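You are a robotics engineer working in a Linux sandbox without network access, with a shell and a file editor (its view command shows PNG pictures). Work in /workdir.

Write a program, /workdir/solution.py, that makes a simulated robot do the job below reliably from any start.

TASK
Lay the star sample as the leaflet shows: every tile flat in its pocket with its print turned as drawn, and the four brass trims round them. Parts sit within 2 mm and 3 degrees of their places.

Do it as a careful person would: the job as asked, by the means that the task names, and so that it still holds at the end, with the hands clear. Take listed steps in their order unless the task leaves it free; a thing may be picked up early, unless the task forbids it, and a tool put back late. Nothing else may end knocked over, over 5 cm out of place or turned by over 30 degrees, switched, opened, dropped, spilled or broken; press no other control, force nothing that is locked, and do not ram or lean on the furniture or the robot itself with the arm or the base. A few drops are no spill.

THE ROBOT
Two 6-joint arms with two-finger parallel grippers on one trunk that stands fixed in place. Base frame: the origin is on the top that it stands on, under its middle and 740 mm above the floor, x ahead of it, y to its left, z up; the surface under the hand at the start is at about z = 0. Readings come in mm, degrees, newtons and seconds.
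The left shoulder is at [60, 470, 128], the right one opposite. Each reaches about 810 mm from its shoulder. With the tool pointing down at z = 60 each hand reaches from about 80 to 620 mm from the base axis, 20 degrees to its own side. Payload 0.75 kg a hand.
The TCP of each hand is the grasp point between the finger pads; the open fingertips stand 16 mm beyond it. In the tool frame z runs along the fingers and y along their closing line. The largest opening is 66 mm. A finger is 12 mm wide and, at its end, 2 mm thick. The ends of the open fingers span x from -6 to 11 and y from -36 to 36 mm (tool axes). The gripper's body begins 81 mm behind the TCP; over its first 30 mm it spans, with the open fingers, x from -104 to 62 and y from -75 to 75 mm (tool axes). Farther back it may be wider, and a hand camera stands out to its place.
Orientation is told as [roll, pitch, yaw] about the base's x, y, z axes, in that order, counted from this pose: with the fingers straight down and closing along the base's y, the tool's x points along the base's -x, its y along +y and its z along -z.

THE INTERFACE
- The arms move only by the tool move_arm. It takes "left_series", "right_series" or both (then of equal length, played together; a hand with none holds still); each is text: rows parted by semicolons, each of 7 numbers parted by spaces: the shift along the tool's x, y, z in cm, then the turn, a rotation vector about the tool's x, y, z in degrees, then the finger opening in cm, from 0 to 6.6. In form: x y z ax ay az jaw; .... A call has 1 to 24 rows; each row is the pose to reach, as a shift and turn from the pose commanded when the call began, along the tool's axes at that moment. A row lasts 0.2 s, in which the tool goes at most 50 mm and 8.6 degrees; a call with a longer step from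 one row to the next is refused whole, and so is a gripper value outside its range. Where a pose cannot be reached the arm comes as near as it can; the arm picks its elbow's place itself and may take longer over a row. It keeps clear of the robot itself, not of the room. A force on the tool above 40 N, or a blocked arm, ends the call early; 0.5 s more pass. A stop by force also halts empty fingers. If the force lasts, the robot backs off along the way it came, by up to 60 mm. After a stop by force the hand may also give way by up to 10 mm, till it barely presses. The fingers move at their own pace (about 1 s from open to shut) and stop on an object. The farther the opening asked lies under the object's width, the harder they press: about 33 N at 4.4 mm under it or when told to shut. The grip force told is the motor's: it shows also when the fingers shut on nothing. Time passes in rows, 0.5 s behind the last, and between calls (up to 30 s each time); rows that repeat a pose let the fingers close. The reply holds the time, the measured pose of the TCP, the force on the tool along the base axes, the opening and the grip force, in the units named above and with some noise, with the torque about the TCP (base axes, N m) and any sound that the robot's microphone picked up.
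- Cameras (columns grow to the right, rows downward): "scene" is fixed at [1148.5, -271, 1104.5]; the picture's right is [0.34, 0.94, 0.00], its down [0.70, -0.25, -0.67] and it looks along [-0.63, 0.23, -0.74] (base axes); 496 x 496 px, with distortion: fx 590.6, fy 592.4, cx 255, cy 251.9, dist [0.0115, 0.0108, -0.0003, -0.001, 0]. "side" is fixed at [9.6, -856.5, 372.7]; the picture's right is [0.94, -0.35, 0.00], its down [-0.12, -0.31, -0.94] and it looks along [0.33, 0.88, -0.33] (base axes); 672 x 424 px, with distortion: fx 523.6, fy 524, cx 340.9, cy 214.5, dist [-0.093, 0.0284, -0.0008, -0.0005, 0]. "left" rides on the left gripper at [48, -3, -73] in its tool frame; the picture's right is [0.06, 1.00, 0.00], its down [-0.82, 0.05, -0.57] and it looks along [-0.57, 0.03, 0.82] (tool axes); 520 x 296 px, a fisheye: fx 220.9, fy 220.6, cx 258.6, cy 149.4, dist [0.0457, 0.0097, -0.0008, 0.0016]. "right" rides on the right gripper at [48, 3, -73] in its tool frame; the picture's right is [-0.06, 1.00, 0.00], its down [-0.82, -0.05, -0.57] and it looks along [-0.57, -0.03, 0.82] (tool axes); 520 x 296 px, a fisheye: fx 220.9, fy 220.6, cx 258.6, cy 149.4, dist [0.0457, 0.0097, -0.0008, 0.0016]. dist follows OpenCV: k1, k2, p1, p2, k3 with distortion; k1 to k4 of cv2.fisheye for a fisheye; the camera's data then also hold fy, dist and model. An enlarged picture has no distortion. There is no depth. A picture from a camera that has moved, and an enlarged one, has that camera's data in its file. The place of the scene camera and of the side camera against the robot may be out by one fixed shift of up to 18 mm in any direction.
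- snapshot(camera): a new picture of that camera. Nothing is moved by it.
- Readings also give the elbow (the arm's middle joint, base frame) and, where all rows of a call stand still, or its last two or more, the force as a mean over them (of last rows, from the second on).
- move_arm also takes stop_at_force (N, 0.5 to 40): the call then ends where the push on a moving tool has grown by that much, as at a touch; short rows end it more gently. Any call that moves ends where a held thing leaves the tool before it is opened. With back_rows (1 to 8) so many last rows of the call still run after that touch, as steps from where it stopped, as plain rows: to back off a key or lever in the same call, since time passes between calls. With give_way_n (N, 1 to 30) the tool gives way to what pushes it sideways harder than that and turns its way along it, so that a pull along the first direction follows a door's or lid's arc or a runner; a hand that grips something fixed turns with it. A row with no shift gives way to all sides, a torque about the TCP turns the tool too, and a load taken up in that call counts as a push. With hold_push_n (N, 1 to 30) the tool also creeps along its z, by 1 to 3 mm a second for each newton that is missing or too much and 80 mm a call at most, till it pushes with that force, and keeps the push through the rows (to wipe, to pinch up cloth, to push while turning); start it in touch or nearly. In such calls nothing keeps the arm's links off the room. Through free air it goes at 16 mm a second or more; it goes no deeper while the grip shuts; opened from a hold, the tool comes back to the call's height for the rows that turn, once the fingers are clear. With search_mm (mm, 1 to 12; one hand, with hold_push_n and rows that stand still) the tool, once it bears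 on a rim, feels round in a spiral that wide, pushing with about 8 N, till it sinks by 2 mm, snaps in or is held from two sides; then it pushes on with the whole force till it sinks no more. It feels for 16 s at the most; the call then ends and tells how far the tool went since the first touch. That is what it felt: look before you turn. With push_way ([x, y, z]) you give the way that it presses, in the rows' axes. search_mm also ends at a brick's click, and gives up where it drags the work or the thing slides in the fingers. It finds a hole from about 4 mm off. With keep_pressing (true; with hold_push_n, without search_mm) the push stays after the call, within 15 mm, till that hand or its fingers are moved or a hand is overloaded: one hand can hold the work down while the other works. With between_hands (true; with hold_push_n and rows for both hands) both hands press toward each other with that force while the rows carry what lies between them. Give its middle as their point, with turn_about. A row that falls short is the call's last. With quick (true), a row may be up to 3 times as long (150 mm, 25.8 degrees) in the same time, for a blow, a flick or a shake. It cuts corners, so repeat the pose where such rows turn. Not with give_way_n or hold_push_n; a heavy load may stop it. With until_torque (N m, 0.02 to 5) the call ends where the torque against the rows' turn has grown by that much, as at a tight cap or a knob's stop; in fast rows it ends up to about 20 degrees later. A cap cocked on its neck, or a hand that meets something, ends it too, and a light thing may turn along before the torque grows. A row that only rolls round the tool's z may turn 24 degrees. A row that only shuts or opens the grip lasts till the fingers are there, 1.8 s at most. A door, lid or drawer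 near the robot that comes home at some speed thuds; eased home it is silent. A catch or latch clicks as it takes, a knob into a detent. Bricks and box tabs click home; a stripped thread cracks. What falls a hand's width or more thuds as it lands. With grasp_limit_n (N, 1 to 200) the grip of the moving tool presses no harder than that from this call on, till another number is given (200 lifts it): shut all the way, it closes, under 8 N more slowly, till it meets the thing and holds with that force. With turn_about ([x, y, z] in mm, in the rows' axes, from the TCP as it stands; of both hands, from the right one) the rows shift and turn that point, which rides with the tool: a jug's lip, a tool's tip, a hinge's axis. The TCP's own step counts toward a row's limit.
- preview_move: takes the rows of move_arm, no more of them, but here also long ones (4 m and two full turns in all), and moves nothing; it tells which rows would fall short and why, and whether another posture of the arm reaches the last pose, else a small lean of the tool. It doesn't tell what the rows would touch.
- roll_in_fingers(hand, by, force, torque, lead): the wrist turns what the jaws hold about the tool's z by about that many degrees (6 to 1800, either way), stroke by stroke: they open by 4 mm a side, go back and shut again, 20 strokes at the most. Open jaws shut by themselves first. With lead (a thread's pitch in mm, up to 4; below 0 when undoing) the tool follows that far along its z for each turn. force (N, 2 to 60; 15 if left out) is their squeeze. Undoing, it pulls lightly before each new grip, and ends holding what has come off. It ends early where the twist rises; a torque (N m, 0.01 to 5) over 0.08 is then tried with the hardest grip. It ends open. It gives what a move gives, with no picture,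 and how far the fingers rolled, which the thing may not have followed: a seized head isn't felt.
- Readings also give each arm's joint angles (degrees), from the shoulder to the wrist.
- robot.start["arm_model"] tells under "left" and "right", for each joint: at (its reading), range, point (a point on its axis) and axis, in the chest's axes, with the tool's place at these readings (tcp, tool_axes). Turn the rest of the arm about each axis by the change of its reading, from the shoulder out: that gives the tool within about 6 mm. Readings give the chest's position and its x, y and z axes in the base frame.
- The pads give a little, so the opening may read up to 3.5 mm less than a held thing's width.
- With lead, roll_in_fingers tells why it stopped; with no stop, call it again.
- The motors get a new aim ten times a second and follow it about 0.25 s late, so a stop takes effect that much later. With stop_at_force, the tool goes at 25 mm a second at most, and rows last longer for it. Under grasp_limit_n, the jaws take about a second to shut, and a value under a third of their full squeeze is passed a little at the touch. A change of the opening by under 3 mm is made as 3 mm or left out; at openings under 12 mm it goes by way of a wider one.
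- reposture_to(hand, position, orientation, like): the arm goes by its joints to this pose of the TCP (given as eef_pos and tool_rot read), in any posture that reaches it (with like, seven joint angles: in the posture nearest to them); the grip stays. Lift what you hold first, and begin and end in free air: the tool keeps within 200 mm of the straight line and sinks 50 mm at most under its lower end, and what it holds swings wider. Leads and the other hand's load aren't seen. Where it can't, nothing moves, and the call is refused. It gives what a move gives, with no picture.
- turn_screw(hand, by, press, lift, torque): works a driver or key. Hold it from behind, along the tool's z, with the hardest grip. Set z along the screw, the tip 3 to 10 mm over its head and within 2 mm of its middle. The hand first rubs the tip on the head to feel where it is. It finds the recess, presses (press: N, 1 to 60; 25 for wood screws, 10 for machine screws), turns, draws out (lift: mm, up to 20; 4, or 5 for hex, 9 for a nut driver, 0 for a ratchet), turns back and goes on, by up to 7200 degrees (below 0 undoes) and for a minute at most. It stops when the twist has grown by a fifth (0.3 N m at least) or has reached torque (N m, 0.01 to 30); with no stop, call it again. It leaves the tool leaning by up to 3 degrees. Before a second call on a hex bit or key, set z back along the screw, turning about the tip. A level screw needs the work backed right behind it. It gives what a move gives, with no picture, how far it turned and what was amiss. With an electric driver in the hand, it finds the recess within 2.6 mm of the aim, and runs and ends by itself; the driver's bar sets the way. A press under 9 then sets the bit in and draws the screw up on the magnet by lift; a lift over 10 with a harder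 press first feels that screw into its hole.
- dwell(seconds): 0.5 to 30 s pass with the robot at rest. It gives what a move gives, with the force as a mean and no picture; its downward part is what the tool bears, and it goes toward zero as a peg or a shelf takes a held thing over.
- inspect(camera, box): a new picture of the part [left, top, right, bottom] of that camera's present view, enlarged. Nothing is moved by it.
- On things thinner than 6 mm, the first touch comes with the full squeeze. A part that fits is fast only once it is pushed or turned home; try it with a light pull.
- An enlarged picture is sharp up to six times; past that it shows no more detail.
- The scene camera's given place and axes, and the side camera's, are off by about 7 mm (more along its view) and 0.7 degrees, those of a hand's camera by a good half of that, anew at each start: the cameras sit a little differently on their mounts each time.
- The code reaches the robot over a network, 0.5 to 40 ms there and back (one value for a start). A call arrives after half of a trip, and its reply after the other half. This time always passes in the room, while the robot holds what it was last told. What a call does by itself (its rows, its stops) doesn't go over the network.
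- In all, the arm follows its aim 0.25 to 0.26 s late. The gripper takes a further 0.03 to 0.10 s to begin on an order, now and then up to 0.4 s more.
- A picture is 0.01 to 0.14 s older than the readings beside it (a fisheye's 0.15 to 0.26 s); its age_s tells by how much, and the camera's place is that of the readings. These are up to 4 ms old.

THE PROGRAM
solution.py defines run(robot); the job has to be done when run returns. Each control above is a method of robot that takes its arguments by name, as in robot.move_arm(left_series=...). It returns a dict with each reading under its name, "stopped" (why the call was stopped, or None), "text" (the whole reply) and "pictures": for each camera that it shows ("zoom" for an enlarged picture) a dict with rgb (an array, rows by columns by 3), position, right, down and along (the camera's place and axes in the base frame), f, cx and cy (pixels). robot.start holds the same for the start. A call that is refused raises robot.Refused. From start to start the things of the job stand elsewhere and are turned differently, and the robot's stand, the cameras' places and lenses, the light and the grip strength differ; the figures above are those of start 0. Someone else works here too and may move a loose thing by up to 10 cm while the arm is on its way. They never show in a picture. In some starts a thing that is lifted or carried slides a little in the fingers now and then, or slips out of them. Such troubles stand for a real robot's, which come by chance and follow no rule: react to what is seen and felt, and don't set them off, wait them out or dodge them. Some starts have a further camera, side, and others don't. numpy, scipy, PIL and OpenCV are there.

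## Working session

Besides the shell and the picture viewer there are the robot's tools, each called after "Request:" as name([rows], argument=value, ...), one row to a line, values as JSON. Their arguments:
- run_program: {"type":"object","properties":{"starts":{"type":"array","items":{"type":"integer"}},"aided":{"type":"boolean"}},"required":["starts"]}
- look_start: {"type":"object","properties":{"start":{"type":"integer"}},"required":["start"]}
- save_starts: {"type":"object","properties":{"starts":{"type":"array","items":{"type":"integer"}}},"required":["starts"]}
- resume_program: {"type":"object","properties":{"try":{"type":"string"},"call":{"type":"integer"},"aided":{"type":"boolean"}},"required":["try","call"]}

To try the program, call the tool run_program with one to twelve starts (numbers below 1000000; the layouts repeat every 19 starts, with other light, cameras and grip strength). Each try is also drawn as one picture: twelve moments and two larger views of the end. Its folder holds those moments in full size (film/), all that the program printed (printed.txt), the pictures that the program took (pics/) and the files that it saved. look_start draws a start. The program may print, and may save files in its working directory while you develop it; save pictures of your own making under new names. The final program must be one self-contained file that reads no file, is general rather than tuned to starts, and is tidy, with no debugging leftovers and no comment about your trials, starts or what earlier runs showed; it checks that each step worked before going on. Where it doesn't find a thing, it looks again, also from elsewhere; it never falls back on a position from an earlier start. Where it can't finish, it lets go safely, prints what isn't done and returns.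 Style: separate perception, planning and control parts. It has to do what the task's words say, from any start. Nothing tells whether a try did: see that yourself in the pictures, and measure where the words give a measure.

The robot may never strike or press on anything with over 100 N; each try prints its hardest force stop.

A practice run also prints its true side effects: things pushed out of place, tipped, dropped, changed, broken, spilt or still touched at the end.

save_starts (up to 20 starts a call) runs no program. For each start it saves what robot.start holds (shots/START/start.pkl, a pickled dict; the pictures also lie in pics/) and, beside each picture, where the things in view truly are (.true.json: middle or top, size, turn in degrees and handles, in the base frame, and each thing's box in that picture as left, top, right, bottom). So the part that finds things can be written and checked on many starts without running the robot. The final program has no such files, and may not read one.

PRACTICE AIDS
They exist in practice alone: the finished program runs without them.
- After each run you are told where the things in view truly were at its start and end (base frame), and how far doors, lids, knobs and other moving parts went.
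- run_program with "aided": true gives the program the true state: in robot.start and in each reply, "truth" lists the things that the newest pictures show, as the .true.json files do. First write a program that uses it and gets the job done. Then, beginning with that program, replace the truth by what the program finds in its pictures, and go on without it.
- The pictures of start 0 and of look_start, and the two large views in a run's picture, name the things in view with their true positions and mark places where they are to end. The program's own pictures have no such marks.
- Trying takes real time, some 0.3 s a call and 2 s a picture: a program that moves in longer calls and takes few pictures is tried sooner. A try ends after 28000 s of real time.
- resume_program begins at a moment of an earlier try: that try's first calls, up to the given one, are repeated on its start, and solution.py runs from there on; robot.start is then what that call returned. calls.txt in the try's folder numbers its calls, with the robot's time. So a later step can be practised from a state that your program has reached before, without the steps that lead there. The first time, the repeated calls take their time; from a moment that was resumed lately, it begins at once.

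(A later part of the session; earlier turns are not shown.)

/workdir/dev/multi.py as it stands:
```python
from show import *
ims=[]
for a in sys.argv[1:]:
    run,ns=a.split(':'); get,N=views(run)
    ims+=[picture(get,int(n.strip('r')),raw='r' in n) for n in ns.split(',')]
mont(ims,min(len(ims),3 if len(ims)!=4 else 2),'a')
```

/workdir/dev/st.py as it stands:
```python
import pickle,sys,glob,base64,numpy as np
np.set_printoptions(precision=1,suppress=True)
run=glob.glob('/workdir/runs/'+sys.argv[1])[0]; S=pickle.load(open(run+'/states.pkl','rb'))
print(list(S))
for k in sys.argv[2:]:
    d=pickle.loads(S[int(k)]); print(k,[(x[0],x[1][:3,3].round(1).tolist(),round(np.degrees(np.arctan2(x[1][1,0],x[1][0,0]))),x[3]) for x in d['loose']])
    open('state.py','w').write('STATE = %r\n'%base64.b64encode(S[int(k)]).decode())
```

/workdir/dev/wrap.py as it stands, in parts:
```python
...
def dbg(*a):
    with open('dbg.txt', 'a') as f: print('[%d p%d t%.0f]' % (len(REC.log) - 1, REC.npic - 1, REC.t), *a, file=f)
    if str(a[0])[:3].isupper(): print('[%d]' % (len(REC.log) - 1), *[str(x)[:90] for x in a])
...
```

View /workdir/view/a.png

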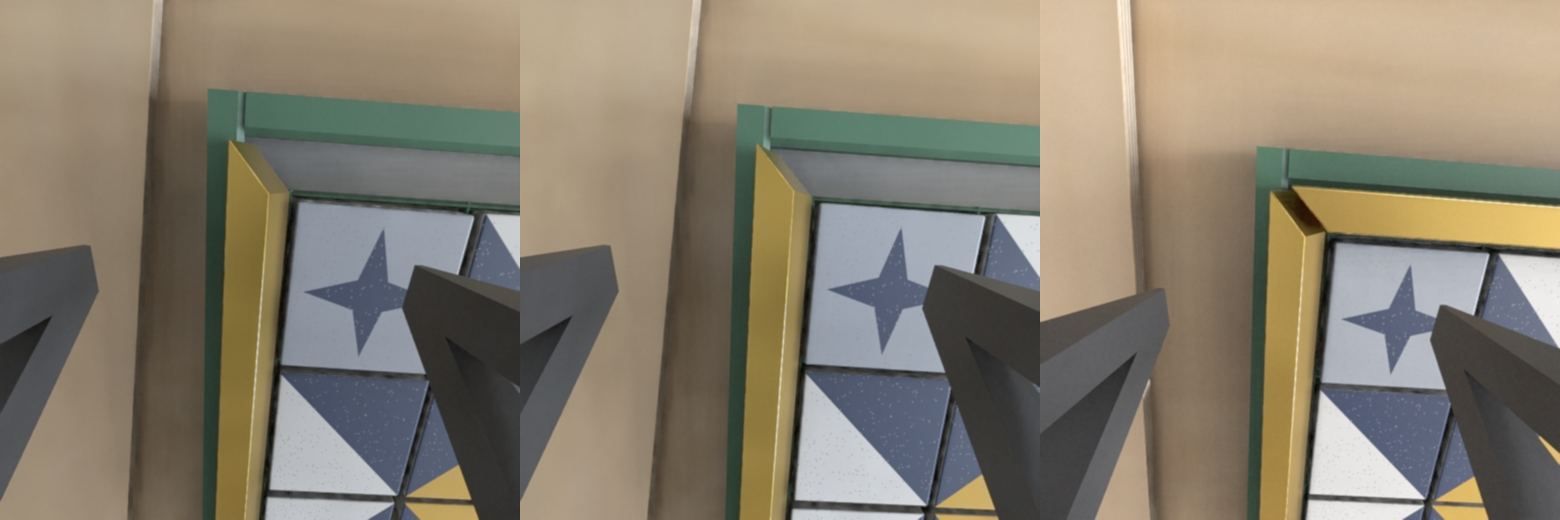

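```bash
cd /workdir/runs; cat > /workdir/dev/f.sh <<'E'
#!/bin/bash
awk -F'[][ ]' -v a=$2 -v b=$3 '$2>=a && $2<=b' /workdir/runs/$1/dbg.txt | sed 's/np.float64//g; s/array//g; s/  */ /g; s/\[ /[/g; s/ \]/]/g' | cut -c1-${4:-200}
E
chmod +x ../dev/f.sh; cd ../dev; ./f.sh 024_start12 640 662; echo; ./f.sh 024_start11 296 306; python3 st.py 024_start11 305 321 | tail -2; echo; ./f.sh 024_start9 258 294 90; ./f.sh 024_start9 316 345; ./f.sh 024_start9 372 392
```

```text
[640 p260 t960] miss [-1.12 -0.78 -1.51 -0.7 0.07 -0.05] held 0.99 seen [0.73 0.01 -0.65 -0.01 0.01 0.06] -> [0.04 -0.03 -0.15 -0.05] grid 0.88 [0.2 0.43 -0.27 -0.04]
[641 p261 t960] miss [-1.3 -4.13 -4.17 -0.72 0.05 -0.05] held 0.99 seen [0.75 0.03 -0.66 -0.01 0.02 0.07] -> [0.04 -0.02 -0.15 -0.03] grid 0.88 [-0.08 -0.17 0.17 0.01]
[643 p262 t963] miss [-0.82 -0.06 -2.25 0.19 -0.25 -0.25] held 0.98 seen [0.66 -0.07 -0.6 -0.01 0.02 0.03] -> [0.05 -0.09 -0.15 -0.03] grid 0.91 [-0.95 -1.06 -0.17 0.02]
[645 p263 t964] miss [0.34 -1.11 -2.01 0.05 -0.45 -0.06] held 0.92 seen [0.47 -0.19 -0.39 -0.02 -0.02 0.02] -> [0.05 -0.17 -0.12 0.01] grid 0.88 [0.79 1.04 0.1 -0.06]
[647 p264 t965] miss [-1.12 0.15 -0.7 0.31 -0.06 -0.18] held 0.96 seen [0.48 -0.18 -0.42 -0.03 -0.01 -0.] -> [0.05 -0.17 -0.14 -0.] grid 0.89 [-0. -0.16 0.06 0.02]
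[649 p265 t966] miss [-0.28 -1.17 -1.1 0.09 -0.31 0.15] held 0.90 seen [0.33 -0.23 -0.32 -0.04 -0.02 0.02] -> [0.05 -0.2 -0.12 0.01] grid 0.89 [-0.07 -0.34 0.05 -0.05]
[651 p266 t968] miss [-1.4 0.42 -0.32 0.37 -0.06 -0.04] held 0.99 seen [0.5 -0.17 -0.45 -0.04 -0.03 -0.01] -> [0.05 -0.16 -0.15 -0.02] grid 0.91 [-0.42 -0.12 -0.68 -0.01]
[653 p267 t969] miss [-0.09 -0.85 -1.42 0.1 -0.27 0.01] held 0.99 seen [0.47 -0.16 -0.45 -0.03 -0.07 -0.02] -> [0.04 -0.16 -0.16 -0.04] grid 0.87 [0.4 0.35 0.64 0.03]
[655 p268 t970] miss [-0.69 0.13 0.66 0.45 0.02 -0.06] held 0.89 seen [0.51 -0.16 -0.46 -0.03 -0.04 0.02] -> [0.05 -0.16 -0.12 0.] grid 0.89 [0.18 -0.06 -0.16 -0.02]
[657 p268 t973] MISHAP a place cannot be looked at
[660 p268 t976] MISHAP a place cannot be looked at
[662 p268 t978] MISHAP a place cannot be looked at

[296 p123 t417] miss [0.18 0.12 0.71 -0.63 -0.54 0.17] held 0.87 seen [0.44 0.12 -1.18 -0.09 -0.38 0.04] -> [0.2 0.21 -0.55 -0.17] grid 0.82 [-0.06 0.27 0.01 -0.05]
[299 p124 t420] misfit [0.36 0.33] [-0.2 -0.14 0.16 -0.31 0.26 -0.37] grid 0.89 [-0.23 0.07 -0.17 -0.02]
[299 p124 t420] left the point tile of step 4 at (-26, 80) mm from the grid's middle from [380.41 194.96 15.55] yaw 180 lean 0 gap 7.0 shift 0 slot yaw 178
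[301 p125 t423] lost part 0.16 [-0.16 3.49 -0.11 -0.16 -0.16 -1.12]
[301 p125 t423] MISHAP a point part is not where it was
[305 p126 t430] FOUND ('point', ([361.6 , 243.51, 23.53]), -179, 0)
[305 p126 t430] ASIDE left point [361.6 243.48 17.53] to [163.87 5.64 0.]
305 [('trim', [345.0, 352.6, 12.0], 0, True), ('trim', [342.0, 397.6, 12.0], 0, True), ('corner', [374.6, -272.7, 15.7], -3, False), ('corner', [373.5, -196.0, 17.0], -1, False), ('corner', [445.0, -195.7, 16.2], 2, False), ('trim', [339.0, -335.4, 12.0], 0, True), ('corner', [451.9, 205.3, 13.9], 2, False), ('point', [361.6, 243.5, 17.5], -179, False), ('point', [315.1, 52.1, 14.8], 41, False)]
321 [('trim', [345.0, 352.6, 12.0], 0, True), ('trim', [342.0, 397.6, 12.0], 0, True), ('corner', [374.6, -272.7, 15.7], -3, False), ('corner', [373.5, -196.0, 17.0], -1, False), ('corner', [445.0, -195.7, 16.2], 2, False), ('trim', [339.0, -335.4, 12.0], 0, True), ('corner', [451.9, 205.3, 13.9], 2, False), ('point', [315.1, 52.1, 14.8], 41, False), ('point', [162.8, 3.7, 0.2], 90, False)]

[259 p101 t395] above part 1.00 seen [1.44 -1.08 -0.85 -0.54 0.24 -0.31] -> [1.53 -0.96 -0
[261 p102 t397] miss [1.1 0.69 -11.65 0.13 -0.03 0.24] part 1.00 seen [1.82 0.11 -0.24 -0.
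[263 p103 t399] miss [-1.2 -0.91 -5.32 0.05 -0.04 -0.17] part 1.00 seen [-0.18 0.27 -0.54 
[265 p104 t400] miss [-1.29 -1.06 -5.34 0.06 -0.06 -0.1] part 1.00 seen [0.07 0.07 -0.31 -
[267 p105 t402] miss [-1.65 -1.49 -5.22 0.06 -0.17 -0.12] part 1.00 seen [0.22 0.08 0.09 -
[269 p106 t403] miss [-1.95 -1.86 -5.22 0.15 -0.29 -0.12] part 1.00 seen [0.1 0.03 -0.1 0.
[271 p107 t404] miss [-2.29 -2.36 -5.33 0.34 -0.6 -0.13] part 1.00 seen [-0.05 0.19 -0.04 
[273 p108 t406] miss [-2.77 -3.03 -4.96 -0.42 0.14 -0.1] part 1.00 seen [0.08 -0.1 -0.01 0
[275 p109 t407] miss [-2.76 -3.2 -5.07 -0.04 -0.29 0.27] part 1.00 seen [0.27 -0.16 0.04 -
[277 p110 t409] miss [-2.94 -3.44 -4.86 -0.52 0.15 0.08] part 1.00 seen [0.08 -0.05 -0.07 
[279 p111 t410] miss [-2.95 -3.47 -5.02 -0.24 -0.17 0.07] part 1.00 seen [0.07 -0.1 -0. -0
[281 p112 t411] miss [-2.82 -3.52 -5.12 0.14 -0.5 0.25] part 1.00 seen [0.11 0.06 -0.08 -0
[283 p113 t413] miss [-2.99 -3.6 -4.73 -0.62 0.16 -0.03] part 1.00 seen [0.19 -0.02 -0.14 
[285 p114 t414] miss [-3.01 -3.75 -4.86 -0.34 -0.16 -0.03] part 1.00 seen [0.08 -0.01 -0.1
[287 p115 t416] miss [-3.14 -3.88 -5.04 0.24 -0.5 -0.03] part 1.00 seen [0.14 0.12 -0.09 -
[288 p115 t418] MISHAP the hand does not settle
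[293 p116 t426] FOUND ('point', ([307.26, -219.32, 19.29]), 179, 1)
[293 p116 t426] right the point tile of step 4 at (-27, -80) mm from the grid's middle fro
[316 p127 t449] miss [0.39 0.01 2.29 -0.61 -0.26 0.07] held 1.00 seen [-0.24 0.28 0.24 0.1 -0.02 -0.13] -> [-0.13 0.26 0.1 0.04] grid 0.89 [0.68 1.09 0.36 -0.02]
[318 p128 t451] miss [-0.5 -0.39 -1.11 -0.61 -0.21 -0.] held 1.00 seen [-0.31 0.31 0.31 0.09 -0.14 -0.14] -> [-0.16 0.29 0.12 0.03] grid 0.89 [-0.04 0.97 -0.07 -0.03]
[321 p129 t454] misfit [0.83 0.77] [-0.34 -0.06 0.35 0.04 -0.96 -0.71] grid 0.96 [0.02 -1.2 0.19 0.02]
[321 p129 t454] right the point tile of step 4 at (26, -80) mm from the grid's middle from [235.55 -143.23 14.69] yaw 0 lean 10 gap 7.0 shift 0 slot yaw -174
[324 p130 t462] lost part 0.00 [0. 0. 0. -0. -0. -0.]
[324 p130 t462] MISHAP a point part is not where it was
[330 p132 t472] FOUND None
[330 p132 t472] right the point tile of step 4 at (26, -80) mm from the grid's middle from [298.39 -158.65 12.3] yaw 0 lean 10 gap 7.0 shift 0 slot yaw -174
[332 p133 t475] above part 1.00 seen [2.27 0.61 -0.2 0.12 -0.53 -0.34] -> [1.88 0.44 0.13] z 12.4 tilt 0.1
[334 p134 t477] miss [3.57 3.65 -3.52 1.05 -0.99 -0.01] part 1.00 seen [0.3 -0.31 1.01 -0.23 -1.15 -0.01] -> [0.09 -0.28 1.06] z 13.4 tilt 0.1
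[336 p135 t479] miss [1.36 1.36 5.77 1.09 -0.9 -0.23] part 1.00 seen [0.33 -0.44 -1.01 0.04 -1.15 0.01] -> [0.04 -0.44 -0.58] z 12.8 tilt 0.2
[338 p136 t480] miss [-0.4 0.6 -0.69 0.43 -0.18 -0.04] part 1.00 seen [0.22 0.42 -0.57 0.01 -1.11 -0.18] -> [-0. 0.33 -0.22] z 12.6 tilt 0.2
[339 p136 t481] gripped 49.1 [1.67 0. 23.99] [0.26 0.5 0.34 0.4 0.36 0.6] [0.2 0.6 2.6]
[341 p137 t484] lifted held 1.00 seen [0.27 0.19 0.12 -0.04 -0.8 0.16] -> [0.3 0.13 0.09 -0.18]
[344 p138 t491] over held 0.70 seen [0.7 0.21 -0.52 -0.05 -0.41 0.15] -> [0.34 0.19 -0.07 -0.11] grid 0.91 [1.21 0.65 0.01 0.06]
[373 p150 t529] miss [-0.29 -0.19 0.24 0.75 -0.27 -0.15] held 0.89 seen [-1.25 -0.32 1.52 0.02 1.03 -0.6] -> [-0.66 -0.2 0.33 0.49] grid 0.92 [-0.15 -0.12 -0.25 0.01]
[376 p151 t532] misfit [0.42 0.7] [0.33 -0.6 0.44 -0.29 0.24 -0.16] grid 0.93 [-0.16 0.91 0.35 0.02]
[376 p151 t532] left the point tile of step 4 at (-26, 80) mm from the grid's middle from [386.48 262.44 14.8] yaw 270 lean 0 gap 7.0 shift 0 slot yaw -84
[379 p152 t540] above part 0.84 seen [3.18 -3.08 1.57 -0.47 0.1 -0.64] -> [3.36 -3.06 1.56] z 16.3 tilt 0.0
[381 p153 t542] miss [1.28 0.1 -14. 0.21 -0.25 0.3] part 0.84 seen [1.26 -1.46 0.3 -0.37 -0.01 -0.13] -> [1.02 -0.91 -0.33] z 16.0 tilt 0.0
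[383 p154 t544] miss [0.1 0.56 -0.85 -0.41 0.37 0.11] part 0.84 seen [0.58 -1.08 0.24 -0.44 -0.25 0.06] -> [0.41 -0.67 -0.17] z 15.9 tilt 0.0
[384 p154 t545] gripped 40.2 [3.22 -0. 23.78] [0.32 0.5 0.45 0.4 0.38 0.6] [-0.2 -0.5 -1.1]
[385 p154 t546] MISHAP the fingers did not close on the part as they should
[391 p155 t558] FOUND ('point', ([385.64, 263.41, 19.36]), 175, 1)
[391 p155 t558] left the point tile of step 4 at (-26, 80) mm from the grid's middle from [385.53 263.36 13.36] yaw 180 lean 0 gap 7.0 shift 0 slot yaw -174
```

```bash
cd /workdir/dev; python3 multi.py 024_start9:103,130,132,152,154 024_start11:126; python3 st.py 024_start9 321 330 376 | tail -3; ./f.sh 024_start9 256 258; ./f.sh 024_start9 392 700 | grep -v miss | grep 'the point\|ASIDE\|overv'
```

```text
321 [('point', [244.2, 267.2, 14.6], 178, False), ('point', [386.5, 262.4, 14.8], 176, False), ('trim', [303.0, 399.0, 12.0], 0, True), ('trim', [288.0, 483.0, 12.0], -23, True), ('point', [235.5, -143.2, 14.7], -1, False), ('corner', [376.8, -146.9, 17.0], -3, False), ('corner', [448.3, -148.1, 16.0], 1, False), ('trim', [324.0, -283.0, 12.0], 0, True), ('trim', [330.0, -340.0, 12.0], -4, True), ('corner', [462.5, 259.8, 13.3], 0, False), ('point', [299.8, -156.4, 13.4], -2, False), ('corner', [378.9, -220.8, 14.2], 85, False)]
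330 [('point', [244.2, 267.2, 14.6], 178, False), ('point', [386.5, 262.4, 14.8], 176, False), ('trim', [303.0, 399.0, 12.0], 0, True), ('trim', [288.0, 483.0, 12.0], -23, True), ('corner', [448.3, -148.1, 16.0], 1, False), ('trim', [324.0, -283.0, 12.0], 0, True), ('trim', [330.0, -340.0, 12.0], -4, True), ('corner', [462.5, 259.8, 13.3], 0, False), ('point', [298.4, -158.7, 12.3], -2, False), ('corner', [378.3, -145.8, 14.5], -3, False), ('corner', [376.8, -223.1, 14.5], -4, False)]
376 [('point', [386.5, 262.4, 14.8], 176, False), ('trim', [303.0, 399.0, 12.0], 0, True), ('trim', [288.0, 483.0, 12.0], -23, True), ('corner', [448.3, -148.1, 16.0], 1, False), ('trim', [324.0, -283.0, 12.0], 0, True), ('trim', [330.0, -340.0, 12.0], -4, True), ('corner', [462.5, 259.8, 13.3], 0, False), ('corner', [378.3, -145.8, 14.5], -3, False), ('corner', [376.8, -223.1, 14.5], -4, False)]
[256 p100 t387] misfit [0.42 0.73] [-0.13 -0.13 -0.4 2. -0.2 -0.08] grid 0.86 [0.94 0.12 0.11 -0.21]
[256 p100 t387] right the point tile of step 4 at (-27, -80) mm from the grid's middle from [305.43 -221.82 14.13] yaw 180 lean 0 gap 7.0 shift 0 slot yaw 96
[683 p279 t964] overview 0.96 0.96 0.98 0.99 0.98 1.00 1.00 1.00 0.99 0.99 1.00 1.00 0.93 0.93 0.00 0.97 0.72 0.49 0.47 0.78
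[686 p280 t974] overview 0.93 1.00 0.87
```

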